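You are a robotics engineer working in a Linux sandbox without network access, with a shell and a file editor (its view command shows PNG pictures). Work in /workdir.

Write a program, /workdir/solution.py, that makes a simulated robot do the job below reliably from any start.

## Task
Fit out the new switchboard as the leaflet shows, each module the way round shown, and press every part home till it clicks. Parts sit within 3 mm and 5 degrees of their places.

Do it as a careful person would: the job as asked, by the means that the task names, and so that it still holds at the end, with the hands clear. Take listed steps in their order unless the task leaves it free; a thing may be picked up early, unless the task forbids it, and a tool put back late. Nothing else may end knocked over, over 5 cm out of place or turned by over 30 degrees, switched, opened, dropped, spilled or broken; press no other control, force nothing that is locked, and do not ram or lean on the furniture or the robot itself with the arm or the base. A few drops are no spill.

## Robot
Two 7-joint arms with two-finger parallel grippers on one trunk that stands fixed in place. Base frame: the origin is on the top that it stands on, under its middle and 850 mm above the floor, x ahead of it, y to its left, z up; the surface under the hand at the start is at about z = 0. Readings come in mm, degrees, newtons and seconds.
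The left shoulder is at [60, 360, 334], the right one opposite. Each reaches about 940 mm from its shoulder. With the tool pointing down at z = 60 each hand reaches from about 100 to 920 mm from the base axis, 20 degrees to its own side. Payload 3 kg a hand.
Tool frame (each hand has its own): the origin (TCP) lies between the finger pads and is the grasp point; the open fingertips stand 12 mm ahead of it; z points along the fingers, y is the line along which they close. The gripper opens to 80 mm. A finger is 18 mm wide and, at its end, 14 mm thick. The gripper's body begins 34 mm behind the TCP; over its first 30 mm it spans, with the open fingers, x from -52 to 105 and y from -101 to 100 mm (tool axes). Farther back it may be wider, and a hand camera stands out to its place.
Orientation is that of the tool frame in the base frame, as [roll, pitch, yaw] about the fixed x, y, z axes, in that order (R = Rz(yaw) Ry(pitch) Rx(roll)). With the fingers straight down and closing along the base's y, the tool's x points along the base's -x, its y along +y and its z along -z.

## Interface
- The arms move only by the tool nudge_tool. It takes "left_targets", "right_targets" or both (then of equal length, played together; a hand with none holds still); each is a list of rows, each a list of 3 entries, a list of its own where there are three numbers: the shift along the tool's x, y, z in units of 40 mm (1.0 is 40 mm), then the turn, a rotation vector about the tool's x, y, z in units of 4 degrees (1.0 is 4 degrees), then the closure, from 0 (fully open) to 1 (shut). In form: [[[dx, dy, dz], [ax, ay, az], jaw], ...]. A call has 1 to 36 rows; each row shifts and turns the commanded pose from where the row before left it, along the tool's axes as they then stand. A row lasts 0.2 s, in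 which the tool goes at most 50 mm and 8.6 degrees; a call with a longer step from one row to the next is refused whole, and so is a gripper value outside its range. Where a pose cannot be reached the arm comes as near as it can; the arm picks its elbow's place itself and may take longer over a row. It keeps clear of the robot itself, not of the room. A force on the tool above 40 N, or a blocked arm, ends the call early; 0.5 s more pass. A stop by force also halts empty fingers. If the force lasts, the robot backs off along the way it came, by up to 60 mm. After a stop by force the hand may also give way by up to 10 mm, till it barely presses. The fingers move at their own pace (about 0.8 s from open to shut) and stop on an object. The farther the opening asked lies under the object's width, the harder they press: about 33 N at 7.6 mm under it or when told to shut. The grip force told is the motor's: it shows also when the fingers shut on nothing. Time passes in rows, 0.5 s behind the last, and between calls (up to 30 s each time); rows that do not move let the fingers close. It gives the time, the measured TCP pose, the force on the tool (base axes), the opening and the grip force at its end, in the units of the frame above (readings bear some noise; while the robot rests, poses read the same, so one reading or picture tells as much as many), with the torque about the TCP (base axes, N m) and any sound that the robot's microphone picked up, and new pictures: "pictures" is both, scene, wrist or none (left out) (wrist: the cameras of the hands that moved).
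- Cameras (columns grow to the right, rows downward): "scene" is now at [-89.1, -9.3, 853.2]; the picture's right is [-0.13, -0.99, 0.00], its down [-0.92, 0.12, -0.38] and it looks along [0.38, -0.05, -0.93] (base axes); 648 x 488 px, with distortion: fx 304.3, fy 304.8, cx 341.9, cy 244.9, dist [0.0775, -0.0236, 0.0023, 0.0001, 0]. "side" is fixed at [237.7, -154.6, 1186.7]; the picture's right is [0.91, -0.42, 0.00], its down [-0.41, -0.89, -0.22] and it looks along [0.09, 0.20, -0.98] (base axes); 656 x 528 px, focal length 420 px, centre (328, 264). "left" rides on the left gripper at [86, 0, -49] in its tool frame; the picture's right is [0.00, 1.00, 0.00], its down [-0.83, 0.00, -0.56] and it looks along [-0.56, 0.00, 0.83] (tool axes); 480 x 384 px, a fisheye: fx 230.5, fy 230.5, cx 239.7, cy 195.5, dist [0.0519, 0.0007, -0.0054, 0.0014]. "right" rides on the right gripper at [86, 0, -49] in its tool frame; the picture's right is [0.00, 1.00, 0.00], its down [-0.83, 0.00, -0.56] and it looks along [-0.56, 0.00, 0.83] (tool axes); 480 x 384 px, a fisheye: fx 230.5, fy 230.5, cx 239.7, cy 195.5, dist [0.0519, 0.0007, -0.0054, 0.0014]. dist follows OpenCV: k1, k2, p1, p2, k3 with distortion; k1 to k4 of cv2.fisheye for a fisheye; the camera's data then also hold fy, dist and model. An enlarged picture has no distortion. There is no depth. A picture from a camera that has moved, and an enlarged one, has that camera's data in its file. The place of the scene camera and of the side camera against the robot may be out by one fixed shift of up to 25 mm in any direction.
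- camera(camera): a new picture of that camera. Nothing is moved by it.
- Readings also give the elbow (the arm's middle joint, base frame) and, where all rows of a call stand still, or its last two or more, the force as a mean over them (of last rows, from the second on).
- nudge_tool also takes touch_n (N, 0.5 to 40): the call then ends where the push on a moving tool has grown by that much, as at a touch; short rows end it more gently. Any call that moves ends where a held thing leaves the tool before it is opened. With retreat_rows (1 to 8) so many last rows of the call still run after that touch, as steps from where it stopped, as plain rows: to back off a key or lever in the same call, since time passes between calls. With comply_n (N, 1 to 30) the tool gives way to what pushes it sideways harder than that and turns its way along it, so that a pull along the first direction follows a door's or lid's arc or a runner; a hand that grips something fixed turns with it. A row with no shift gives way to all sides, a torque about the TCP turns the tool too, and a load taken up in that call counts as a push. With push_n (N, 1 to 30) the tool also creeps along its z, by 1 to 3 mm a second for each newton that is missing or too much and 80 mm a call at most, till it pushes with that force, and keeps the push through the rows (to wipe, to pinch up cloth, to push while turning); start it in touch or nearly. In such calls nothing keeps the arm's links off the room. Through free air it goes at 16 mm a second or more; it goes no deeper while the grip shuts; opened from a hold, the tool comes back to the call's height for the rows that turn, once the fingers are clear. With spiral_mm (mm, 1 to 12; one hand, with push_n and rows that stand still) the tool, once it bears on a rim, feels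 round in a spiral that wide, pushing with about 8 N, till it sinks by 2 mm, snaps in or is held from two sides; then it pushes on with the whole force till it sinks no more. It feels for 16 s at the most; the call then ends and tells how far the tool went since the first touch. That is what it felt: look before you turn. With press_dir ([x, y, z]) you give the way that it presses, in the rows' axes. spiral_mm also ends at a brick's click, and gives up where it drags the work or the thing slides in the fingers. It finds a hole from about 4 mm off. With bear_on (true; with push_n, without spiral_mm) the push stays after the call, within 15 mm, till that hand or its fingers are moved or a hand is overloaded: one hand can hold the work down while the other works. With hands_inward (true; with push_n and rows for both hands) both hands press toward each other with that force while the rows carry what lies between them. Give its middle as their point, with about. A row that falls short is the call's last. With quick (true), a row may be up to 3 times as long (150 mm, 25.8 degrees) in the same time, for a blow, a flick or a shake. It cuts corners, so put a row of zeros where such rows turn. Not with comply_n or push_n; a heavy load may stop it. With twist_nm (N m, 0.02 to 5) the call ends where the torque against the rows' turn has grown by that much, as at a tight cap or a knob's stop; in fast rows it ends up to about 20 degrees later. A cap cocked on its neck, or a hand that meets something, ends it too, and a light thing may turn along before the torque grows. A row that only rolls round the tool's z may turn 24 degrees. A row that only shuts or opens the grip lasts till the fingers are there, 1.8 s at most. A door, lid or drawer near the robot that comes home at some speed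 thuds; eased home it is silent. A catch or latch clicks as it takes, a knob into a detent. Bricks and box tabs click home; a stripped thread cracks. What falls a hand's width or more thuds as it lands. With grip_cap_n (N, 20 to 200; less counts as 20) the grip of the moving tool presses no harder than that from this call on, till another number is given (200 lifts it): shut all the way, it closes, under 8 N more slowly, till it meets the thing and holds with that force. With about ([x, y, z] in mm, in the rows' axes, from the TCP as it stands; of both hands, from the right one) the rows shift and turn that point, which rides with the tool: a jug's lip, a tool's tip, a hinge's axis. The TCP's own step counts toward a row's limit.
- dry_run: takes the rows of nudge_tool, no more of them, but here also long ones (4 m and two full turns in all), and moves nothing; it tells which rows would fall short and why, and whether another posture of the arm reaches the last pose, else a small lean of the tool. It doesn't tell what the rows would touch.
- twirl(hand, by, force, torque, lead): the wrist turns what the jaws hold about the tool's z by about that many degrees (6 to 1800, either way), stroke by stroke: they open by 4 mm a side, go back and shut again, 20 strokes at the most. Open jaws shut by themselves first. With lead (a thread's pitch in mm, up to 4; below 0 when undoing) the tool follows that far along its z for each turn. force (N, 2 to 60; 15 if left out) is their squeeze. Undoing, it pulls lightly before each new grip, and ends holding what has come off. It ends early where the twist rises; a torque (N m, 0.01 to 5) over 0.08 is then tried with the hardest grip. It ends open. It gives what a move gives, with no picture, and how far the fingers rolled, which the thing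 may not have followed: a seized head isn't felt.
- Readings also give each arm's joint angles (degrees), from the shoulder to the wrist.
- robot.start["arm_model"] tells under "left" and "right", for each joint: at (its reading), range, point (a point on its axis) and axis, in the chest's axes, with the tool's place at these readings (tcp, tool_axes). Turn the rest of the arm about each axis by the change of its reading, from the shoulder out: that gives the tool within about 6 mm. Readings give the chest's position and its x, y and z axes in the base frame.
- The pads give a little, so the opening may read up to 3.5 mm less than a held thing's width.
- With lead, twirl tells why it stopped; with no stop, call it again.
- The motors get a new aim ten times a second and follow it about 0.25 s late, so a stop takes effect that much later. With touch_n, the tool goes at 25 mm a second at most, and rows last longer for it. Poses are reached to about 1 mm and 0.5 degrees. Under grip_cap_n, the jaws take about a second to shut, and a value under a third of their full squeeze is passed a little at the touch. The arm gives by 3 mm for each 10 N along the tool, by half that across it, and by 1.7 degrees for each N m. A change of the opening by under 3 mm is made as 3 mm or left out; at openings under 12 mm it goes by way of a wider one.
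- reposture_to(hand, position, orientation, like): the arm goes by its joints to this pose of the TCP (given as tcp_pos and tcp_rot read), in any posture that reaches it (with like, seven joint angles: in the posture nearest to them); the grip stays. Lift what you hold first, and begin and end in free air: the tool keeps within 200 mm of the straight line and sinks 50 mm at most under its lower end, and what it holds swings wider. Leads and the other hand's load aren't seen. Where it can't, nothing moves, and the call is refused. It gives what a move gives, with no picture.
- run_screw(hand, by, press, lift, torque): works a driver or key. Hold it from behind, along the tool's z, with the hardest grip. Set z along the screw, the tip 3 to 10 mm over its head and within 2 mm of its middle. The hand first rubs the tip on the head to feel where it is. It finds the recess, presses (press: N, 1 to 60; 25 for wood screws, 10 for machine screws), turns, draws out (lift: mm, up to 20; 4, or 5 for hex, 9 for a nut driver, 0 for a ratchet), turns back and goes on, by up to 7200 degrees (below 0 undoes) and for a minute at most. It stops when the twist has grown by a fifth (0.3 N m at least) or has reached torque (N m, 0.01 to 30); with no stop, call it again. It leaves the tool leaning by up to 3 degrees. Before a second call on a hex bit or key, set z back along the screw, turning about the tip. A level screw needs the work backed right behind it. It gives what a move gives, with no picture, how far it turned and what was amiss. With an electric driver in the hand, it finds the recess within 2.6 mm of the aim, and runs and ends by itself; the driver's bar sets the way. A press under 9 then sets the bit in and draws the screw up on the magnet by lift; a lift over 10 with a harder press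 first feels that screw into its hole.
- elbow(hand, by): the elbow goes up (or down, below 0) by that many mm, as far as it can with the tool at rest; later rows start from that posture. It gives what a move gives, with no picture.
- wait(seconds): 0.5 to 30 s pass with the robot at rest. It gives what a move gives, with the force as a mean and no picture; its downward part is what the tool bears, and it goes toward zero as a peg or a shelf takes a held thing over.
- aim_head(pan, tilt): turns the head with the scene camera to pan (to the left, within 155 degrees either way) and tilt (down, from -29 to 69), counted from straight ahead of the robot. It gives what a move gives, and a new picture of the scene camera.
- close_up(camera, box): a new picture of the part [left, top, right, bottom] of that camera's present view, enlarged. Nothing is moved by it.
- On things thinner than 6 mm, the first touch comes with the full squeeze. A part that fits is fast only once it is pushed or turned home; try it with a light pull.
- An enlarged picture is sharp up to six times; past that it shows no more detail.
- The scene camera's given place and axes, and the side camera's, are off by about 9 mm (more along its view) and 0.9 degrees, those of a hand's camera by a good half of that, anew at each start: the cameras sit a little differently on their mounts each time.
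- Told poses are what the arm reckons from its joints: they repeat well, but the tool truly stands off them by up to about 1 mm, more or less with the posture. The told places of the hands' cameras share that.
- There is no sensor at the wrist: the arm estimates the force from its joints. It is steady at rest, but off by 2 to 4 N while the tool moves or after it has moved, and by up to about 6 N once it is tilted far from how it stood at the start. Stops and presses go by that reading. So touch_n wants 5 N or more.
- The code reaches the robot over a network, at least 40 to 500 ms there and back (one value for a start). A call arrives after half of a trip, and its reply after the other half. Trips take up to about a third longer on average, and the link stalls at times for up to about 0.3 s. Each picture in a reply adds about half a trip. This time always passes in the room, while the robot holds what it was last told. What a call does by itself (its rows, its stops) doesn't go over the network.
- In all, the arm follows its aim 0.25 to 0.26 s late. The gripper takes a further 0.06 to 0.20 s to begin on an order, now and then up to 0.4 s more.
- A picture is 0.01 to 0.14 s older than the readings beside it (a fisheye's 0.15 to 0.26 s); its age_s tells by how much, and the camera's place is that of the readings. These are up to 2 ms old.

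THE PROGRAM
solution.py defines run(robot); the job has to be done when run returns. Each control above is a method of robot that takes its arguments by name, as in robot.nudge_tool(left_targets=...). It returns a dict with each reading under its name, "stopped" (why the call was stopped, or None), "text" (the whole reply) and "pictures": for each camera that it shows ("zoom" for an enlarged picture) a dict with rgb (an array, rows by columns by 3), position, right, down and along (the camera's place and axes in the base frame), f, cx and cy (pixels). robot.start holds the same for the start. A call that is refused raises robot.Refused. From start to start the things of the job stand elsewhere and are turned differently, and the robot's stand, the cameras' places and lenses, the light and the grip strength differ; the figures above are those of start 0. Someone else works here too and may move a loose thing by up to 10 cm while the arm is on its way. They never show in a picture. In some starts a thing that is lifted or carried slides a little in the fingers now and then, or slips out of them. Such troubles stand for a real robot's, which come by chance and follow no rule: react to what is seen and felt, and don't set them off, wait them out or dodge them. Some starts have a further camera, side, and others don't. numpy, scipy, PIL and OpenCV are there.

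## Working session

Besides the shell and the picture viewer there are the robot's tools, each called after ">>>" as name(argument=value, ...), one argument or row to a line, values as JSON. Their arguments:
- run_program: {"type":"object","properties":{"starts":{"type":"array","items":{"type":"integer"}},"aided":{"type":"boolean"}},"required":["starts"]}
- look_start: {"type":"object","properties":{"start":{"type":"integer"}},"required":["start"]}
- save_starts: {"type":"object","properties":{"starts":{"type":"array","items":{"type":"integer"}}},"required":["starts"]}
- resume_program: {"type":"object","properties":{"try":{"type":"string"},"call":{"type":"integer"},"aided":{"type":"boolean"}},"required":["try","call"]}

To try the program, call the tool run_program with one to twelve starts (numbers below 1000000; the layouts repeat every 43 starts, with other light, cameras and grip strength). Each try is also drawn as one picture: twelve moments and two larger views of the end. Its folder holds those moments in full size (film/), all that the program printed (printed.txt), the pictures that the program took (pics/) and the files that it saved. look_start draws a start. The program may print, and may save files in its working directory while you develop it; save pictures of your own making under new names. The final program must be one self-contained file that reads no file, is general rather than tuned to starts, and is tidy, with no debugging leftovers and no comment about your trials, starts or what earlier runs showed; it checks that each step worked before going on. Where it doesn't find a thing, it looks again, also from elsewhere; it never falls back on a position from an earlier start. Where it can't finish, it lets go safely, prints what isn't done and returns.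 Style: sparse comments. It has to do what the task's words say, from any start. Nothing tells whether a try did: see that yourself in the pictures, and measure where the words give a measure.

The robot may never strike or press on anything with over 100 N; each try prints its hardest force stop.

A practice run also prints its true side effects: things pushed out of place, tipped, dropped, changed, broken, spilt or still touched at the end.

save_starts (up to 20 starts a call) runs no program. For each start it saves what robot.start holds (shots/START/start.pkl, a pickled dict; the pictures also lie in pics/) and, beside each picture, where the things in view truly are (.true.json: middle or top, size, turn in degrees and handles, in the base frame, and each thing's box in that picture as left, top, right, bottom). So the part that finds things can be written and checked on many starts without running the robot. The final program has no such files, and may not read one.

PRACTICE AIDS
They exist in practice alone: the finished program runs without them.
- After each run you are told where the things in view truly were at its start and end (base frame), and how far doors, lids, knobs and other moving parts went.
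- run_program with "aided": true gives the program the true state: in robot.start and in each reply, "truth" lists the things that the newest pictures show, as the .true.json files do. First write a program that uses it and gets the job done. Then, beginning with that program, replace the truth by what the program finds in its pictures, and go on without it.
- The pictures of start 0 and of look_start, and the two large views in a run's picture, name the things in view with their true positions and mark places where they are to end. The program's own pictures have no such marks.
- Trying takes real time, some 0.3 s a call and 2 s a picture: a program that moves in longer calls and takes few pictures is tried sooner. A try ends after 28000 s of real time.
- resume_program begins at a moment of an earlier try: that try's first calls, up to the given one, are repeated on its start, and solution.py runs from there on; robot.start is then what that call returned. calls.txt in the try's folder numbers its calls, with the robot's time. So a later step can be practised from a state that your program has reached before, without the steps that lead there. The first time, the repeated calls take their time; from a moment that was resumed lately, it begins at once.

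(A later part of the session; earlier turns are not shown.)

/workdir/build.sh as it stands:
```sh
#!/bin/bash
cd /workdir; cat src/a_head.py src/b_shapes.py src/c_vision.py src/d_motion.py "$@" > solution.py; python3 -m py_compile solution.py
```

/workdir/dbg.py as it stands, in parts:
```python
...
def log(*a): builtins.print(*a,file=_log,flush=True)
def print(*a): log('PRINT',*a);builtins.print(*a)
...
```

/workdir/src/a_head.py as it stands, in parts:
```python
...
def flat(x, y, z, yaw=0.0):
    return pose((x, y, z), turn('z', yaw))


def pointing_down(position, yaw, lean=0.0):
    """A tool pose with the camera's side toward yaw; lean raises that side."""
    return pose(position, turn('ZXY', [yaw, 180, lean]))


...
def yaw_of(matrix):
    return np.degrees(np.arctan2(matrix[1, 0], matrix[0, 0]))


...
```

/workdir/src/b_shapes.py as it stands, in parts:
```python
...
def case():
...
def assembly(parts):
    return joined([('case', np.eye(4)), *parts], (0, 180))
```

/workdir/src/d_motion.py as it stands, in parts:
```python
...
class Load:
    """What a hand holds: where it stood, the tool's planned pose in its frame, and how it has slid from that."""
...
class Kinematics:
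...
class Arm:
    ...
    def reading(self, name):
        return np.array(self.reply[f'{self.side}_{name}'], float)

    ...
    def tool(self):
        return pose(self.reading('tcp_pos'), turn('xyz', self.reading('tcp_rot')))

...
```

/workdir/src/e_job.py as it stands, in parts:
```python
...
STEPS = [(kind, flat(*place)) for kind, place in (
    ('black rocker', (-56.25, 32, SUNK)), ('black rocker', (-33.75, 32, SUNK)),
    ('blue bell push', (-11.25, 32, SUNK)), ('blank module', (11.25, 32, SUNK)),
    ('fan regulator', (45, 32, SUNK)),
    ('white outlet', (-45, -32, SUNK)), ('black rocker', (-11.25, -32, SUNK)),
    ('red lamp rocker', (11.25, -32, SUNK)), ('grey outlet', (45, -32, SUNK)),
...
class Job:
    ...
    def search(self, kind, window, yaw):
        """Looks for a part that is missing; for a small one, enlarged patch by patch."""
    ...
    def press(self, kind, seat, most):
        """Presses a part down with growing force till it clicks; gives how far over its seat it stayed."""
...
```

View /workdir/v/a.png

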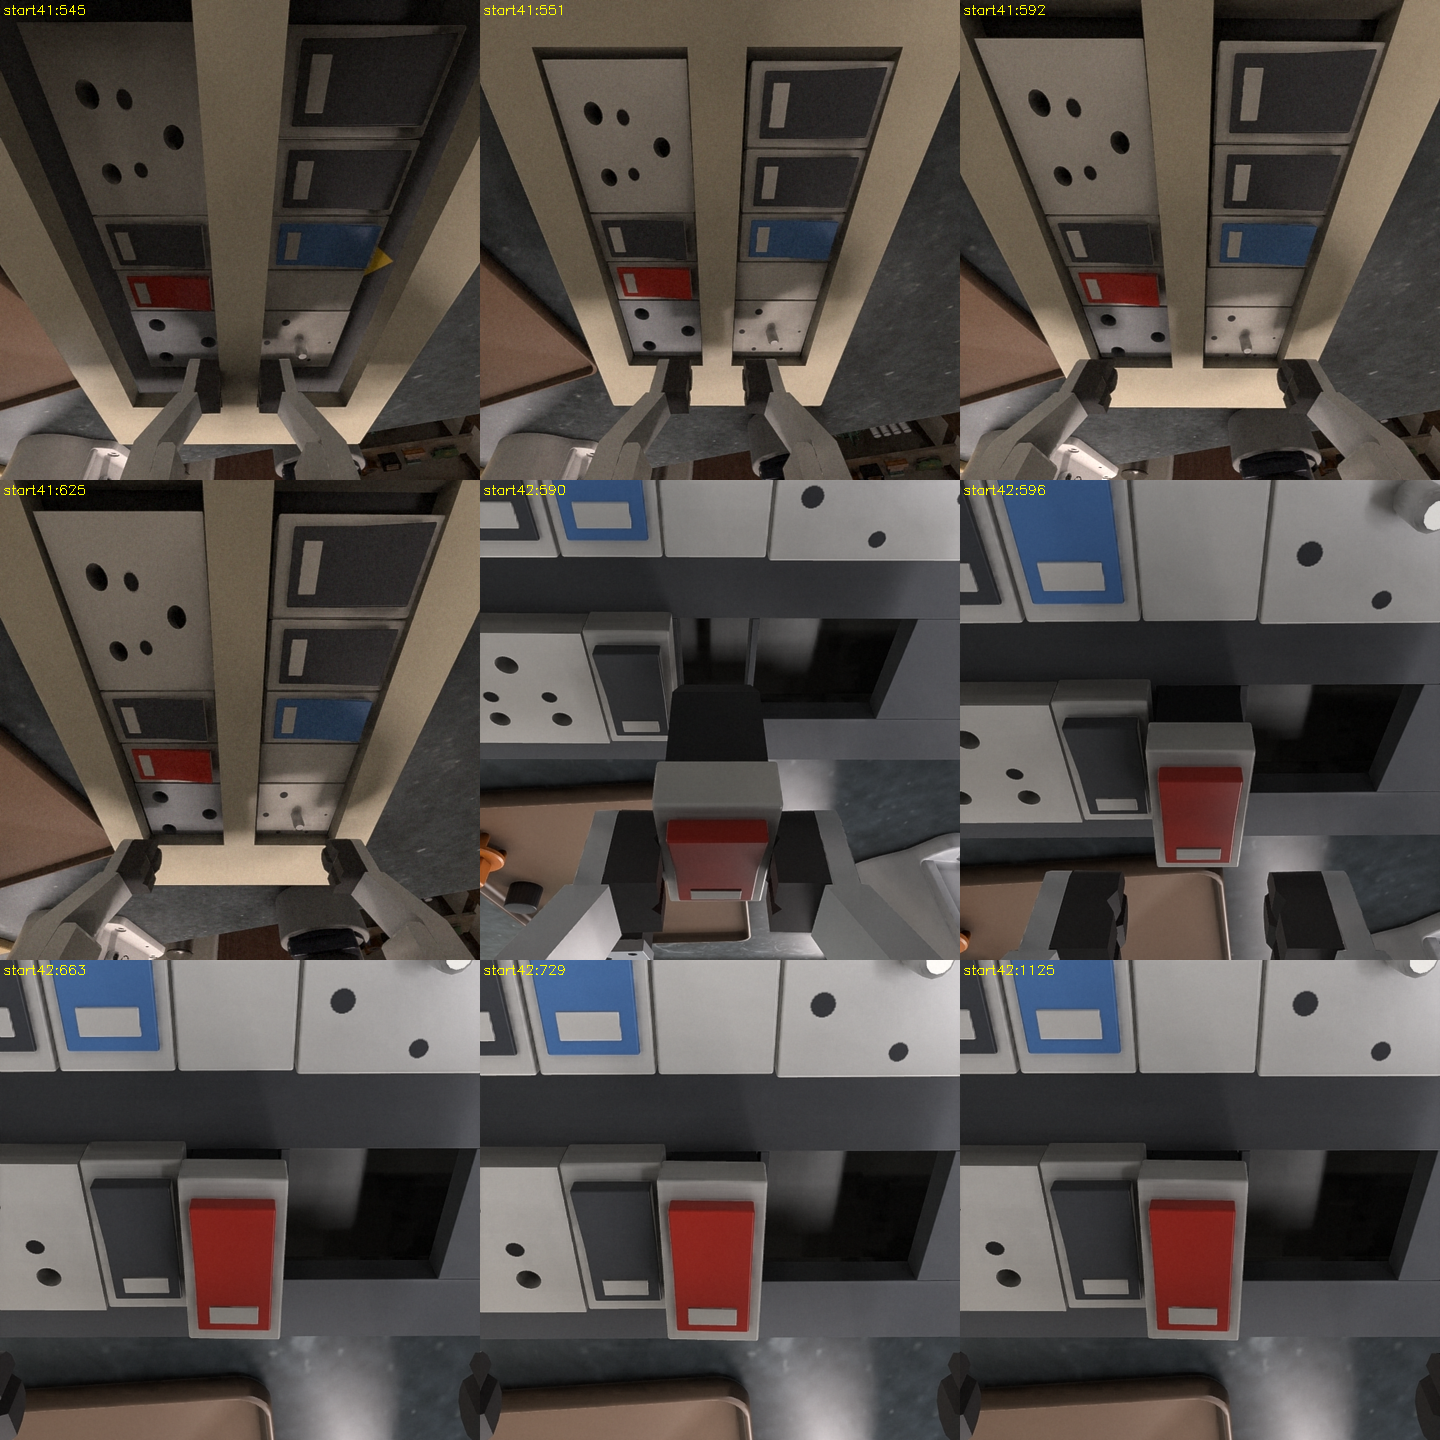

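```bash
cd /workdir && cat > p42.py <<'E'
def fake(robot,side,case,n):
    job=Job.__new__(Job);job.robot=robot;job.arms={}
    for s in 'left','right':
        a=job.arms[s]=Arm.__new__(Arm);a.robot,a.side,a.reply=robot,s,robot.start;a.kinematics=Kinematics(robot.start,s);a.aim=a.tool;a.opening=float(a.reading('width'));a.held=a.lost=None;a.clicked=False
    job.arm=job.arms[side];job.case=case;job.fitted=STEPS[:n];job.board=assembly(job.fitted);return job
_nr=note_reply
def note_reply(arm,stopped):
    log(_calls[0],arm.tool[:3,3].round(1),'aim',arm.aim[:3,3].round(1),arm.reading('tcp_rot'),'F',arm.reading('wrist_force'),'T',arm.reading('torque'),'q',arm.reading('joint angles').round(),stopped and stopped[20:80],[l for l in arm.reply['text'].split('\n') if 'heard' in l])
def _run(robot):
    job=fake(robot,'left',flat(241,63,0,-178),7);kind,seat=STEPS[7];a=job.arm
    hold=np.linalg.inv(job.case@seat)@a.tool;log(hold[:3,3],yaw_of(hold))
    job.released=Load(kind,np.eye(4),pointing_down((0,0,36.5),90*round(yaw_of(hold)/90)),np.eye(4),21)
    log(job.press(kind,seat,30));log(a.reply['text'])
E
./build.sh src/e_job.py dbg.py p42.py
```

```text
(no output)
```

>>> resume_program(
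  try="062_start42",
  call=506,
)

```text
start 42: the program ran to its end; ended at 948 s after 30 calls; force stops 0; side effects: none; picture: runs/063_start42/film.png
truly, at the start (base frame, mm): switchboard case middle [241.0, 67.0, 18.0], turned -178.0 degrees; black rocker middle [232.0, 367.0, 23.0], turned -83.0 degrees; black rocker middle [222.0, 446.0, 23.0], turned -83.0 degrees; blue bell push middle [246.0, 248.0, 23.0], turned -83.0 degrees; blank module middle [237.0, 327.0, 21.0], turned -83.0 degrees; fan regulator middle [308.0, 356.0, 25.0], turned -83.0 degrees; white outlet module middle [318.0, 277.0, 21.0], turned -83.0 degrees; black rocker middle [242.0, 287.0, 23.0], turned -83.0 degrees; red lamp rocker middle [227.0, 407.0, 23.0], turned -83.0 degrees; grey outlet module middle [298.0, 435.0, 21.0], turned -83.0 degrees; black fan knob middle [373.0, 364.0, 12.0], turned -83.0 degrees; green safety cap middle [363.0, 443.0, 17.0], turned -83.0 degrees; cover plate middle [264.0, -293.0, 20.0], turned -87.0 degrees; orange safety cap middle [383.0, 285.0, 17.0], turned -83.0 degrees; switchboard leaflet middle [544.0, 15.0, 133.0], turned -91.0 degrees; ceiling light switch middle [638.0, 424.0, 265.0], turned to 7.0 degrees (shut -7.0, open 7.0)
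truly, at the end (base frame, mm): switchboard case middle [241.0, 63.0, 18.0], turned -178.0 degrees; black rocker middle [275.0, 32.0, 31.0], turned -179.0 degrees; black rocker middle [298.0, 32.0, 31.0], turned -178.0 degrees; blue bell push middle [253.0, 31.0, 31.0], turned -178.0 degrees; blank module middle [230.0, 31.0, 29.0], turned -179.0 degrees; fan regulator middle [197.0, 30.0, 33.0], turned -178.0 degrees; white outlet module middle [285.0, 96.0, 30.0], turned -178.0 degrees; black rocker middle [251.0, 95.0, 31.0], turned -178.0 degrees; red lamp rocker middle [229.0, 94.0, 41.0], turned -179.0 degrees; grey outlet module middle [298.0, 435.0, 21.0], turned -83.0 degrees; black fan knob middle [373.0, 364.0, 12.0], turned -83.0 degrees; green safety cap middle [363.0, 443.0, 17.0], turned -83.0 degrees; cover plate middle [264.0, -293.0, 20.0], turned -87.0 degrees; orange safety cap middle [383.0, 285.0, 17.0], turned -83.0 degrees; kettle lid middle [423.0, -666.0, 185.0], turned to -0.0 degrees (shut 0.0, open 80.0); brown tray middle [300.0, 355.0, 6.0], turned -83.0 degrees
truly, parts that move: ceiling light switch turns from -7 (shut) to 7 (open) degrees: 7 at the start, 7 to 7 on the way, 7 at the end; sink light switch turns from -7 (shut) to 7 (open) degrees: -7 at the start, -7 to -7 on the way, -7 at the end; kettle lid turns from 0 (shut) to 80 (open) degrees: -0 at the start, -0 to -0 on the way, -0 at the end; right socket switch turns from -7 (shut) to 7 (open) degrees: -7 at the start, -7 to -7 on the way, -7 at the end
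```

```bash
cd /workdir && cut -c1-250 runs/063_start42/log.txt
```

```text
[-0.36  0.1  76.  ] 89.4
1 [224.1 101.7  90.4] aim [224.4 101.4  89.7] [-179.9   -0.3  -88.3] F [ 1.2 -2.5  3.4] T [0.27 0.07 0.  ] q [ 105.   -7.  -55.  172.  -25.   13. -194.] None []
2 [224.1 101.7  90.4] aim [224.4 101.4  89.7] [-179.9   -0.2  -88.3] F [ 1.2 -2.8  3.5] T [0.33 0.08 0.  ] q [ 105.   -7.  -55.  172.  -25.   13. -194.] None []
3 [224.1 101.6  82.1] aim [224.4 101.4  81.7] [180.   -0.2 -88.2] F [-0.5 -1.8  4.8] T [ 0.16 -0.07  0.14] q [ 110.   -4.  -58.  172.  -17.   10. -199.] None []
4 [224.5 100.9  70.6] aim [224.7 101.3  58.2] [-179.8   -0.4  -88.4] F [ 1.4 -3.5  7.1] T [ 0.19 -0.06  0.18] q [ 165.   -5. -116.  170.  -30.    8. -190.] None []
  lower end [ 0.1  -0.54 12.4 ] [ 1.4 -3.5  7.1] 0.0 
5 [224.5 100.9  70.6] aim [224.7 101.3  56.7] [-179.8   -0.4  -88.4] F [ 1.4 -3.7  6.9] T [ 0.2  -0.06  0.16] q [ 165.   -5. -116.  170.  -30.    8. -190.] None []
6 [224.5 100.9  70.6] aim [224.7 101.3  55.2] [-179.8   -0.4  -88.4] F [ 1.5 -3.7  7. ] T [ 0.17 -0.06  0.14] q [ 165.   -5. -116.  170.  -30.    8. -190.] None []
7 [224.4 100.9  70.5] aim [224.7 101.3  53.7] [-179.8   -0.4  -88.4] F [ 1.5 -3.5  6.7] T [ 0.15 -0.04  0.16] q [ 165.   -5. -116.  170.  -30.    8. -190.] None []
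8 [224.4 100.9  70.5] aim [224.7 101.3  52.2] [-179.8   -0.4  -88.4] F [ 1.5 -3.7  6.6] T [ 0.15 -0.04  0.14] q [ 165.   -5. -116.  170.  -30.    8. -190.] None []
9 [224.4 101.   70.5] aim [224.7 101.3  50.7] [-179.8   -0.4  -88.4] F [ 1.4 -3.9  6.4] T [ 0.19 -0.06  0.16] q [ 165.   -5. -116.  170.  -30.    8. -190.] None []
10 [224.4 101.   70.5] aim [224.7 101.3  49.2] [-179.8   -0.4  -88.4] F [ 1.3 -3.8  6.3] T [ 0.19 -0.05  0.18] q [ 165.   -5. -116.  170.  -30.    8. -190.] None []
11 [224.4 101.   70.5] aim [224.7 101.3  47.7] [-179.8   -0.4  -88.4] F [ 1.3 -3.7  6.3] T [ 0.17 -0.05  0.16] q [ 165.   -5. -116.  170.  -30.    8. -190.] None []
12 [224.4 101.   70.5] aim [224.7 101.3  46.2] [-179.8   -0.4  -88.4] F [ 1.3 -3.6  6.4] T [ 0.16 -0.06  0.15] q [ 165.   -5. -116.  170.  -30.    8. -190.] None []
13 [224.4 101.   70.5] aim [224.7 101.3  44.7] [-179.8   -0.4  -88.4] F [ 1.5 -3.7  6.3] T [ 0.16 -0.04  0.15] q [ 165.   -5. -116.  170.  -30.    8. -190.] None []
14 [224.4 101.   70.5] aim [224.7 101.3  43.2] [-179.8   -0.4  -88.4] F [ 1.2 -3.7  6.1] T [ 0.19 -0.06  0.17] q [ 165.   -5. -116.  170.  -30.    8. -190.] None []
15 [224.4 101.   70.5] aim [224.7 101.3  41.7] [-179.8   -0.4  -88.4] F [ 1.4 -3.7  6.2] T [ 0.16 -0.05  0.14] q [ 165.   -5. -116.  170.  -30.    8. -190.] None []
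16 [224.4 101.   70.5] aim [224.7 101.3  40.2] [-179.8   -0.4  -88.4] F [ 1.2 -3.7  6.2] T [ 0.17 -0.04  0.15] q [ 165.   -5. -116.  170.  -30.    8. -190.] None []
17 [224.4 101.   70.5] aim [224.7 101.3  38.7] [-179.8   -0.4  -88.4] F [ 1.2 -3.8  6.1] T [ 0.17 -0.04  0.13] q [ 165.   -5. -116.  170.  -30.    8. -190.] None []
18 [224.4 101.   70.5] aim [224.7 101.3  37.2] [-179.8   -0.4  -88.4] F [ 1.4 -3.7  6.2] T [ 0.2  -0.04  0.16] q [ 165.   -5. -116.  170.  -30.    8. -190.] None []
19 [224.4 101.1  70.5] aim [224.7 101.3  35.7] [-179.8   -0.4  -88.4] F [ 1.3 -3.8  5.5] T [ 0.17 -0.05  0.16] q [ 165.   -5. -116.  170.  -30.    8. -190.] None []
20 [224.4 101.1  70.5] aim [224.7 101.3  34.2] [-179.8   -0.4  -88.4] F [ 1.5 -3.8  6. ] T [ 0.19 -0.03  0.16] q [ 165.   -5. -116.  170.  -30.    8. -190.] None []
21 [224.4 101.1  70.4] aim [224.7 101.3  32.7] [-179.8   -0.3  -88.4] F [ 1.2 -3.5  5.9] T [ 0.18 -0.04  0.17] q [ 165.   -5. -116.  170.  -30.    8. -190.] None []
22 [224.4 101.1  70.4] aim [224.7 101.3  31.2] [-179.8   -0.3  -88.4] F [ 1.3 -3.6  5.9] T [ 0.17 -0.03  0.16] q [ 165.   -5. -116.  170.  -30.    8. -190.] None []
23 [224.4 101.1  70.4] aim [224.7 101.3  29.7] [-179.8   -0.3  -88.4] F [ 1.2 -3.7  5.9] T [ 0.18 -0.06  0.17] q [ 165.   -5. -116.  170.  -30.    8. -190.] None []
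24 [224.4 101.1  70.4] aim [224.7 101.3  28.2] [-179.8   -0.3  -88.4] F [ 1.3 -3.4  5.7] T [ 0.16 -0.04  0.16] q [ 165.   -5. -116.  170.  -30.    8. -190.] None []
25 [224.4 101.1  70.4] aim [224.7 101.3  26.7] [-179.8   -0.3  -88.4] F [ 1.3 -3.5  5.7] T [ 0.15 -0.05  0.15] q [ 165.   -5. -116.  170.  -30.    8. -190.] None []
26 [224.4 101.1  70.4] aim [224.7 101.3  25.2] [-179.8   -0.3  -88.4] F [ 1.3 -3.4  5.7] T [ 0.16 -0.06  0.15] q [ 165.   -5. -116.  170.  -30.    8. -190.] None []
27 [224.3 101.1  70.4] aim [224.7 101.3  23.7] [-179.8   -0.3  -88.4] F [ 1.3 -3.4  5.7] T [ 0.17 -0.04  0.16] q [ 165.   -5. -116.  170.  -30.    8. -190.] None []
28 [224.3 101.1  70.4] aim [224.7 101.3  22.2] [-179.8   -0.3  -88.4] F [ 1.4 -3.6  5.7] T [0.19 0.   0.17] q [ 165.   -5. -116.  170.  -30.    8. -190.] None []
  press 10.4/4 10.4/3 10.4/4 10.3/3 10.3/3 10.3/3 10.3/3 10.3/3 10.3/3 10.3/3 10.3/3 10.3/3 10.3/3 10.3/3 10.3/3 10.3/2 10.3/2 10.2/2 10.2/2 10.2/2 10.2/2 10.2/2 10.2/2 10.2/2 NO CLICK
29 [224.  102.1 147.8] aim [224.4 101.4  99.7] [-179.9   -0.3  -88.3] F [-0.6 -1.8  1.6] T [ 0.19 -0.02 -0.08] q [ 102.  -30.  -58.  170.  -46.   36. -180.] None []
30 [224.  102.1 147.7] aim [224.4 101.4  99.7] [180.   -0.2 -88.3] F [-0.5 -1.8  1.3] T [ 0.19 -0.01 -0.07] q [ 102.  -30.  -58.  170.  -46.   36. -180.] None []
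10.200000000000003
time: 947.6
left_tcp_pos: [224.0, 102.1, 147.7]
left_tcp_rot: [180.0, -0.2, -88.3]
left_wrist_force: [-0.5, -1.8, 1.3]
left_mean force: [-0.45, -1.82, 1.45]
left_torque: [0.19, -0.01, -0.07]
left_width: 79.8
left_gripper_force: 0.1
left_joint angles: [102.5, -30.3, -57.7, 170.1, -45.9, 36.2, -179.9]
left_elbow: [154.1, 462.9, 628.9]
right_tcp_pos: [280.3, -620.0, 399.8]
right_tcp_rot: [-179.8, -0.1, 135.0]
right_wrist_force: [-0.3, 0.2, 1.0]
right_mean force: [-0.35, 0.27, 1.0]
right_torque: [0.05, -0.16, -0.15]
right_width: 80.1
right_gripper_force: 0.0
right_joint angles: [-43.1, -40.0, -5.3, 145.3, -3.7, 74.8, -1.2]
right_elbow: [-48.0, -269.0, 629.1]
left joints allow a turn about the tool's z of: [40.0, -360.0]
chest position: [-0.1, -0.0, 334.0]
chest axes: [[1.0, 0.0, 0.0], [0.0, 1.0, 0.0], [0.0, 0.0, 1.0]]
END calls 30
```

```bash
cd /workdir && cat > ct.py <<'E'
import sys
L=[l.split() for l in open(f'/workdir/runs/{sys.argv[1]}/calls.txt')];t0=0;out=[];r=0
for n,t,_,k in (l[:4] for l in L):
    d=float(t)-t0;t0=float(t)
    if k[0]=='r': r+=1;continue
    if r: out.append('\nR%d'%r);r=0
    out.append('C%s'%n if k[0]=='c' else '%.1f'%d)
print(*out)
E
python3 ct.py 062_start146; grep -h -A3 "FORCE" runs/05[567]_start*/log.txt | cut -c1-230 | grep -v "^--" | head -60
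```

```text
R9 C10 
R5 C16 
R2 C19 
R2 C22 
R2 C25 
R2 C28 
R2 C31 
R10 C42 5.1 1.0 1.5 2.3 1.2 1.9 
R9 C58 1.1 1.0 2.1 1.6 1.7 C64 1.6 0.9 1.1 2.7 0.9 0.9 1.0 0.9 1.0 0.9 1.0 1.0 0.9 1.0 0.9 2.0 1.8 
R10 C92 4.2 1.0 1.5 2.3 1.2 1.9 
R9 C108 1.1 1.5 2.0 1.1 1.8 C114 1.3 1.0 1.1 2.8 0.9 1.0 0.9 1.0 0.9 1.1 0.9 0.9 1.0 1.0 1.9 1.6 
R7 C138 4.4 1.0 1.5 2.4 1.3 2.0 
R7 C152 1.2 1.6 1.9 1.2 1.7 C158 1.7 0.9 1.2 2.7 1.0 0.9 0.9 1.0 0.9 1.0 0.9 1.0 0.9 1.0 0.9 2.2 1.7 
R9 C185 4.6 0.9 1.7 2.0 1.1 1.9 
R10 C202 1.2 1.5 1.8 1.6 1.8 C208 1.3 1.0 1.1 2.2 0.9 1.0 0.9 0.9 1.0 0.9 1.0 0.9 1.0 1.0 0.9 1.0 0.9 1.9 1.8 
R11 C239 4.7 1.1 1.3 3.0 1.8 2.0 
R7 C253 1.2 1.5 2.2 1.1 1.8 C259 1.7 0.9 1.2 3.1 1.1 1.0 0.9 0.9 0.9 2.0 1.6 
R6 C277 4.6 1.0 1.7 2.0 1.8 1.9 
R7 C291 1.2 2.0 1.9 1.7 1.7 C297 1.7 0.9 1.1 3.3 1.0 0.9 1.0 0.9 0.9 0.9 1.0 2.1 1.6 
R9 C320 5.6 0.9 1.6 2.3 1.4 1.9 
R8 C335 1.3 1.7 2.0 1.6 1.8 C341 1.6 0.9 1.2 2.7 0.9 0.9 1.0 0.9 1.0 0.9 1.0 0.9 0.9 1.0 1.9 1.5 
R8 C366 4.6 0.9 1.5 2.4 1.1 1.9 
R7 C380 1.2 1.7 2.0 1.1 1.8 C386 1.6 0.9 1.1 2.7 1.0 0.9 0.9 1.0 0.9 1.0 0.9 1.0 0.9 2.0 1.5 
R6 C408 5.5 0.9 1.8 1.9 1.9 1.9 
R7 C422 1.2 1.8 2.1 1.1 1.8 C428 1.7 1.0 1.1 3.2 1.0 0.9 1.1 1.7 1.6 
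R15 C453 
R2 C456 
R5 C462 
R6 C469 
R9 C479 6.5 1.0 2.2 1.9 1.2 2.4 
R19 C505 1.7 1.3 1.2 1.2 1.7 C511 1.7 1.0 1.1 1.9 1.0 0.9 0.9 1.0 0.9 1.0 1.8 1.5 
R11 C535 C536 C537 C538 C539 C540 C541 C542 C543 
R5 C549 4.2 1.0 1.5 2.1 1.2 1.9 
R6 C562 1.5 1.1 2.2 1.6 1.7 C568 1.8 0.9 1.2 2.0 1.0 0.9 1.0 1.0 1.4 1.6 1.5 
R8 C588 4.3 0.9 1.5 2.4 1.4 1.9 
R6 C601 1.3 1.5 2.5 1.7 1.8 C607 1.9 1.0 1.1 1.9 0.9 0.9 1.0 0.9 1.0 1.0 0.9 1.7 1.8 
R5 C626 5.9 1.0 1.6 2.3 1.3 2.0 
R5 C638 1.4 1.5 2.5 1.6 1.7 C644 1.9 0.9 1.2 2.0 0.9 0.9 1.0 1.0 0.9 1.6 1.7
   ! FORCE 724 stopped in row 1 (left hand): the force on the tool passed its limit at 40 N (the readings are from after the stop); the commanded pose is now the measured one
   ! 724 [202. -38.  76.] w 0.0 ['heard: snap'] stopped in row 1 (left hand): the force on the tool passed its limit at 40 N (the readings are from after the stop); the commanded pose is now the measured one
  press 2.2/2 2.1/6 2.0/11 CLICK
===== orange cap t 1601.7 call 726
   ! FORCE 539 stopped in row 1 (right hand): the force on the tool passed its limit at 45 N (the readings are from after the stop); the commanded pose is now the measured one
   ! 539 [224. -97.  60.] w 0.0 ['heard: snap'] stopped in row 1 (right hand): the force on the tool passed its limit at 45 N (the readings are from after the stop); the commanded pose is now the measured one
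  press 2.0/2 1.8/9 1.7/12 1.6/16 CLICK
===== knob t 918.7 call 541
   ! FORCE 626 stopped in row 1 (left hand): the force on the tool passed its limit at 44 N (the readings are from after the stop); the commanded pose is now the measured one
   ! 626 [264.  28.  76.] w 0.0 ['heard: snap'] stopped in row 1 (left hand): the force on the tool passed its limit at 44 N (the readings are from after the stop); the commanded pose is now the measured one
  press 2.1/3 1.9/11 1.8/16 1.7/20 CLICK
PRINT Every part has clicked home.
   ! FORCE 79 stopped in row 1 (left hand): the force on the tool passed its limit at 40 N (the readings are from after the stop); the commanded pose is now the measured one
   ! 79 [283. -99.  60.] w 1.2 ['heard: snap'] stopped in row 1 (left hand): the force on the tool passed its limit at 40 N (the readings are from after the stop); the commanded pose is now the measured one
  press 8.3/1 8.2/3 8.1/8 7.8/11 7.5/12 6.6/19 6.5/18 6.4/20 2.6/16 1.2/16 1.1/21 1.0/23 CLICK
===== black rocker t 178.0 call 81
   ! FORCE 247 stopped in row 1 (left hand): the force on the tool passed its limit at 55 N (the readings are from after the stop); the commanded pose is now the measured one
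   ! 247 [269.  49.  58.] w 13.5 ['heard: snap'] stopped in row 1 (left hand): the force on the tool passed its limit at 55 N (the readings are from after the stop); the commanded pose is now the measured one
  press 0.9/9 0.7/24 CLICK
===== white outlet t 374.0 call 249
   ! FORCE 428 stopped in row 1 (left hand): the force on the tool passed its limit at 40 N (the readings are from after the stop); the commanded pose is now the measured one
   ! 428 [218.  51.  58.] w 13.6 ['heard: snap'] stopped in row 1 (left hand): the force on the tool passed its limit at 40 N (the readings are from after the stop); the commanded pose is now the measured one
  press 1.3/1 1.2/8 1.1/13 1.0/17 CLICK
===== cover plate t 629.8 call 430
   ! FORCE 446 stopped in row 1 (left hand): the force on the tool passed its limit at 48 N (the readings are from after the stop); the commanded pose is now the measured one
   ! 446 [231.  65.  57.] w 14.0 ['heard: snap'] stopped in row 1 (left hand): the force on the tool passed its limit at 48 N (the readings are from after the stop); the commanded pose is now the measured one
  press 0.8/6 0.6/17 CLICK
===== cover plate t 632.5 call 448
```

```bash
cd /workdir && for d in runs/04[6-9]_start* runs/05[0-7]_start*; do [ -f $d/log.txt ] && awk -v d=$d '/===== cover/{f=1} /===== knob/{f=0} f&&/inspect|  press|reached/{printf "%s | ", $0} END{print ""}' $d/log.txt | sed "s|^|$(basename $d) |" | cut -c1-330; done | grep press
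```

```text
046_start30   reached 9.9 of 9.8 | [v041] inspect [-0.1   0.52  1.88 -0.07  0.06  0.28] 0.85 |   press 1.5/2 1.4/6 1.4/9 1.3/12 1.2/17 0.2/17 CLICK | 
046_start33   reached 9.5 of 9.3 | [v050] inspect [ 0.86 -0.26  1.61 -0.04  0.22  0.04] 0.79 |   press 1.5/0 1.4/4 1.3/8 1.2/12 0.4/16 CLICK | 
046_start35   reached 9.3 of 8.2 | [v042] inspect [ 0.36 -0.3   6.43  0.19  0.92  0.78] 0.36 |   press 8.7/3 8.7/7 RUB 8.7/5 8.6/8 RUB 8.5/9 RUB 8.5/9 8.4/13 8.3/19 8.3/22 8.1/28 8.0/31 NO CLICK |   reached 7.4 of 7.1 | [v044] inspect [ 0.05 -0.27 -0.44 -0.12 -0.36  0.52] 0.41 |   press 8.7/1 8.6/6 8.6/11 RUB 8.7/8 RUB 8.6/9 RUB
046_start36   reached 9.9 of 10.0 | [v075] inspect [ 0.13 -0.06  0.96  0.12 -0.29  0.06] 0.42 |   press 6.1/0 6.3/10 RUB 4.3/0 3.2/1 1.8/1 1.6/4 1.5/10 1.4/12 1.3/15 0.2/19 CLICK | 
046_start39   reached 8.8 of 9.2 | [v041] inspect [-0.33 -0.6   1.8  -0.11  0.14 -0.12] 0.85 |   press 1.8/1 1.7/6 1.6/8 1.5/11 1.4/17 1.4/19 0.5/22 CLICK | 
050_start35 [v001] inspect [-0.4   0.39  8.68 -0.09  0.23  0.42] 0.39 |   press 8.9/1 8.8/6 8.7/9 RUB 8.6/8 RUB 8.6/7 8.5/10 RUB 8.5/11 8.4/16 8.3/20 8.1/27 8.1/29 8.1/32 NO CLICK |   reached 11.2 of 11.3 | [v011] inspect [-0.27  0.12  1.75  0.22 -0.14 -0.03] 0.82 |   press 1.5/1 1.5/3 1.3/9 1.3/12 1.1/18 0.2/17 CLICK | 
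052_start35 [v001] inspect [-0.59  0.39  8.72 -0.05  0.15  0.47] 0.39 |   press 9.1/4 9.0/10 RUB 9.0/3 8.8/9 RUB 8.7/11 RUB 8.7/11 8.7/13 8.6/17 8.4/24 8.3/26 8.2/32 NO CLICK |   reached 11.6 of 11.7 | [v014] inspect [-0.36  0.77  2.06 -0.22 -0.01 -0.13] 0.71 |   press 1.8/1 1.6/9 1.5/15 1.3/19 0.3/23 CLICK | 
053_start35 [v001] inspect [-0.59  0.39  8.72 -0.05  0.15  0.47] 0.39 |   press 9.2/1 9.1/4 8.9/10 RUB 8.8/8 RUB 8.7/7 8.6/10 RUB 8.7/11 8.6/17 8.5/21 8.4/24 8.3/29 8.2/33 NO CLICK |   reached 11.7 of 11.7 | [v009] inspect [-0.1  -0.71 10.47 -0.7   0.18 -0.17] 0.83 |   press 9.1/0 9.1/6 8.9/15 RUB 9.1/11 RUB 6.6/-2 5.4/-2 3.3/-1
054_start110   reached 9.8 of 9.1 | [v051] inspect [ 0.19 -0.55  1.39 -0.07  0.1  -0.09] 0.84 |   press 1.6/2 1.5/6 1.5/4 1.3/17 0.7/15 CLICK | 
054_start111   reached 8.9 of 8.9 | [v051] inspect [ 1.09 -1.08  1.92 -0.05  0.06 -0.08] 0.79 |   press 1.9/-0 1.7/5 1.7/8 1.6/12 0.5/16 CLICK | 
054_start112   reached 8.7 of 8.8 | [v042] inspect [-0.08 -0.38  1.82 -0.05  0.12 -0.05] 0.83 |   press 1.9/0 1.9/3 1.7/9 1.6/12 1.5/18 1.4/21 0.5/22 CLICK | 
054_start113   reached 8.8 of 8.8 | [v052] inspect [-0.14 -0.14  2.37 -0.08  0.04  0.19] 0.81 |   press 1.7/0 1.5/3 0.5/8 CLICK | 
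054_start17   reached 9.7 of 9.5 | [v041] inspect [ 0.06 -0.7   6.34 -0.17 -2.7   0.2 ] 0.85 |   press 1.7/-0 1.5/6 1.4/9 1.3/13 0.3/17 CLICK | 
054_start30   reached 9.8 of 9.9 | [v043] inspect [-0.42 -0.3   9.27 -0.05 -0.04  0.17] 0.81 |   press 8.9/1 8.8/4 8.8/9 RUB 5.2/2 4.0/2 2.8/2 1.4/2 1.2/8 1.1/10 1.1/13 0.9/19 0.2/19 CLICK | 
054_start96   reached 10.0 of 9.6 | [v052] inspect [-0.26 -0.05  2.03 -0.11  0.12  0.2 ] 0.84 |   press 1.7/-0 1.6/6 1.5/9 1.4/12 1.3/18 0.6/19 CLICK | 
055_start111   reached 10.0 of 9.8 | [v051] inspect [ 1.16 -0.24  1.99  0.08  0.12  0.05] 0.81 |   press 2.1/0 1.9/5 1.8/10 1.7/13 1.6/19 0.6/21 CLICK | 
055_start114   reached 10.2 of 9.9 | [v080] inspect [ 0.34  0.02  1.9  -0.04 -0.06  0.02] 0.83 |   press 1.5/8 1.6/2 0.6/8 CLICK | 
055_start115   reached 10.1 of 9.7 | [v052] inspect [ 0.2  -0.22  1.73  0.    0.02 -0.05] 0.82 |   press 1.6/-0 1.5/4 1.3/8 1.3/10 1.2/15 1.1/17 0.2/21 CLICK | 
055_start116   reached 9.8 of 9.7 | [v047] inspect [-0.03 -0.96  1.86 -0.16  0.17 -0.11] 0.81 |   press 1.5/0 1.4/6 1.4/8 1.3/10 1.1/16 0.3/17 CLICK | 
055_start117   reached 9.7 of 9.5 | [v043] inspect [-0.12  0.12  1.94  0.04  0.07 -0.14] 0.82 |   press 1.5/8 1.4/13 0.4/14 CLICK | 
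055_start118   reached 9.1 of 8.7 | [v045] inspect [-3.51 -0.17  1.78  0.18 -0.6  -0.02] 0.46 |   press 8.1/1 8.0/3 7.9/9 RUB 4.7/-1 3.3/-1 1.9/-0 1.7/2 1.6/5 1.5/11 1.5/14 0.5/17 CLICK | 
055_start119   reached 9.6 of 9.1 | [v041] inspect [-0.78  0.28  9.29 -0.04  0.02 -0.25] 0.86 |   press 9.3/1 9.2/4 9.1/10 RUB 6.0/-0 4.9/-0 3.3/-1 2.3/-1 1.6/7 1.4/18 0.4/12 CLICK | 
055_start35   reached 9.7 of 9.4 | [v041] inspect [ 0.    0.18  1.96 -0.1   0.22 -0.06] 0.88 |   press 1.4/4 1.3/7 1.2/11 1.2/15 0.3/18 CLICK | 
056_start120   reached 8.9 of 8.7 | [v046] inspect [-0.23 -0.45  1.91 -0.12  0.06 -0.18] 0.78 |   press 1.8/3 1.8/5 1.6/10 1.6/13 1.4/19 0.6/19 CLICK | 
056_start121   reached 9.6 of 9.3 | [v042] inspect [-0.13 -0.25  1.97 -0.04  0.08 -0.09] 0.86 |   press 2.0/2 1.8/9 1.7/12 1.6/16 CLICK | 
056_start123   reached 9.9 of 9.6 | [v043] inspect [ 1.13  0.01  1.79 -0.16  0.15  0.21] 0.76 |   press 2.2/2 2.1/5 1.9/11 1.8/15 1.8/18 0.9/21 CLICK | 
056_start124   reached 9.6 of 9.8 | [v042] inspect [ 0.51 -0.51 -0.65 -0.4   0.06  0.08] 0.58 |   press 7.4/-0 6.4/-1 4.9/0 3.3/-1 1.8/-0 1.7/2 1.5/8 1.5/10 1.3/16 0.6/17 CLICK | 
056_start125   reached 9.2 of 9.3 | [v043] inspect [ 0.5   0.24  2.02 -0.02  0.2  -0.39] 0.83 |   press 1.8/2 1.7/6 1.6/9 1.6/12 1.5/18 1.4/20 0.3/24 CLICK | 
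056_start129   reached 9.2 of 9.0 | [v046] inspect [-0.54  0.13  2.36 -0.02  0.13  0.03] 0.84 |   press 1.8/1 1.7/3 1.6/9 1.5/12 1.4/15 0.4/20 CLICK | 
056_start130   reached 9.6 of 9.0 | [v053] inspect [ 0.03  0.39  2.15  0.03 -0.02 -0.19] 0.83 |   press 1.9/-0 1.8/6 1.7/8 1.7/11 1.6/16 0.7/18 CLICK | 
056_start131   reached 11.7 of 11.9 | [v072] inspect [ 0.18  0.13  1.88  0.08 -0.03 -0.27] 0.83 |   press 1.8/0 1.6/7 1.5/10 1.4/13 1.3/20 0.4/20 CLICK | 
056_start132   reached 9.4 of 9.5 | [v042] inspect [-0.25 -0.9   1.9   0.07  0.88  0.55] 0.46 |   press 1.8/-2 1.7/4 1.6/8 1.4/14 1.3/17 0.3/20 CLICK | 
056_start133   reached 9.0 of 8.8 | [v072] inspect [-0.39 -0.16  1.65  0.02  0.1   0.05] 0.84 |   press 1.6/2 1.4/8 1.3/11 1.3/15 -0.0/19 CLICK | 
057_start122   reached 10.5 of 10.5 | [v041] inspect [ 0.43 -0.35  1.79 -0.08  0.21 -0.09] 0.88 |   press 1.8/2 1.8/4 1.6/10 1.6/13 1.4/18 0.5/19 CLICK | 
057_start134   reached 9.6 of 9.1 | [v055] inspect [-0.36  0.28  1.99 -0.18  0.06 -0.07] 0.87 |   press 1.5/2 1.5/4 1.3/11 1.2/14 1.2/17 0.3/20 CLICK | 
057_start135   reached 9.5 of 9.2 | [v041] inspect [-0.14 -0.68  1.77 -0.16  0.16  0.05] 0.85 |   press 1.9/-1 1.8/3 1.6/10 1.5/14 1.4/17 0.5/23 CLICK | 
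057_start136   reached 8.3 of 9.0 | [v041] inspect [-0.38  0.31  1.32 -0.05  0.14 -0.16] 0.86 |   press 1.1/-0 1.0/4 0.9/9 0.8/12 0.9/15 -0.2/19 CLICK | 
057_start137   reached 10.1 of 10.1 | [v051] inspect [ 0.18 -0.04  1.67 -0.07  0.05  0.24] 0.83 |   press 1.7/1 1.5/8 1.4/14 1.3/17 0.2/24 CLICK | 
057_start138   reached 9.4 of 9.2 | [v043] inspect [-0.1   0.15  1.61 -0.04  0.08 -0.18] 0.82 |   press 1.7/-1 1.5/6 1.4/8 1.4/11 0.2/12 CLICK | 
057_start139   reached 9.7 of 9.8 | [v043] inspect [-0.55 -0.3   1.73 -0.08  0.14  0.07] 0.88 |   press 1.6/2 1.5/6 1.5/9 1.4/12 1.2/18 0.4/19 CLICK | 
057_start140   reached 9.2 of 9.3 | [v051] inspect [ 0.01 -0.04  1.92  0.06  0.12  0.12] 0.88 |   press 1.7/1 1.7/4 1.5/10 1.4/13 1.4/16 0.4/19 CLICK | 
057_start141   reached 9.2 of 9.3 | [v042] inspect [ 0.03 -0.21  1.91 -0.08  0.06  0.1 ] 0.85 |   press 1.7/-1 1.6/2 1.3/18 0.3/12 CLICK | 
057_start142   reached 10.1 of 10.1 | [v048] inspect [ 0.13 -0.14  2.11 -0.51  0.11 -0.12] 0.85 |   press 1.1/1 1.0/6 0.9/8 0.8/11 0.7/17 -0.2/20 CLICK | 
```

```bash
cd /workdir && cat > fs.py <<'E'
import glob,re,collections,sys
import numpy as np
st=collections.defaultdict(list);n=collections.Counter();cl=collections.defaultdict(list)
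for f in sorted(glob.glob('runs/*_start*/log.txt')):
    if int(f[5:8])<int(sys.argv[1]): continue
    kind=None;F=None
    for l in open(f):
        m=re.search(r'===== (.*) t ',l)
        if m: kind=m.group(1)
        m=re.search(r'FORCE.*limit at (\d+) N',l)
        if m: F=int(m.group(1))
        if l.startswith('  press'):
            n[kind]+=1
            if F: st[kind].append((F,f[5:-8],' '.join(l.split()[-5:])))
            F=None
for k in n:
    print(k,n[k])
    for s in sorted(st[k])[::-1][:8]: print('    ',s)
E
python3 fs.py 20
```

```text
cover plate 134
     (45, '056_start121', '2.0/2 1.8/9 1.7/12 1.6/16 CLICK')
     (42, '027_start17', '5.6/24 5.8/27 5.7/31 NO CLICK')
     (41, '027_start17', '5.8/23 5.6/27 5.5/31 NO CLICK')
     (41, '027_start17', '5.6/23 5.5/30 5.4/34 NO CLICK')
     (40, '027_start17', 'press 6.2/0 6.1/12 NO CLICK')
knob 88
green cap 89
     (43, '032_start22', 'press 2.2/3 2.0/11 1.8/16 CLICK')
     (40, '055_start114', 'press 2.2/2 2.1/6 2.0/11 CLICK')
orange cap 90
     (44, '056_start124', '2.1/3 1.9/11 1.8/16 1.7/20 CLICK')
black rocker 333
     (40, '058_start134', 'press 18.0/0 CLICK')
     (40, '056_start129', '2.6/16 1.2/16 1.1/21 1.0/23 CLICK')
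     (40, '043_start96', '6.1/19 2.2/13 1.5/16 1.4/18 CLICK')
     (40, '043_start86', '2.1/14 1.1/15 1.1/21 0.1/20 CLICK')
     (40, '040_start62', '2.2/16 1.5/22 1.4/26 1.3/28 CLICK')
blue bell push 104
blank module 104
fan regulator 103
     (62, '043_start93', 'press 1.1/3 0.9/12 1.0/4 CLICK')
     (55, '056_start133', 'press 0.9/9 0.7/24 CLICK')
     (52, '033_start5', 'press 1.1/4 1.1/8 1.1/6 CLICK')
     (46, '040_start62', 'press 1.2/1 1.0/9 1.1/3 CLICK')
     (40, '040_start50', 'press 1.0/1 0.8/6 CLICK')
white outlet 101
     (46, '040_start62', 'press 1.2/7 0.9/18 CLICK')
     (40, '027_start22', 'press 1.0/0 0.9/4 0.6/15 CLICK')
red lamp rocker 98
     (42, '046_start30', '3.3/13 1.3/20 1.3/19 1.2/22 CLICK')
grey outlet 97
     (48, '057_start139', 'press 0.8/6 0.6/17 CLICK')
     (47, '054_start112', 'press 1.4/2 1.4/3 1.2/14 CLICK')
     (41, '033_start10', 'press 1.2/3 1.1/7 CLICK')
     (40, '057_start136', '1.3/1 1.2/8 1.1/13 1.0/17 CLICK')
None 1
```

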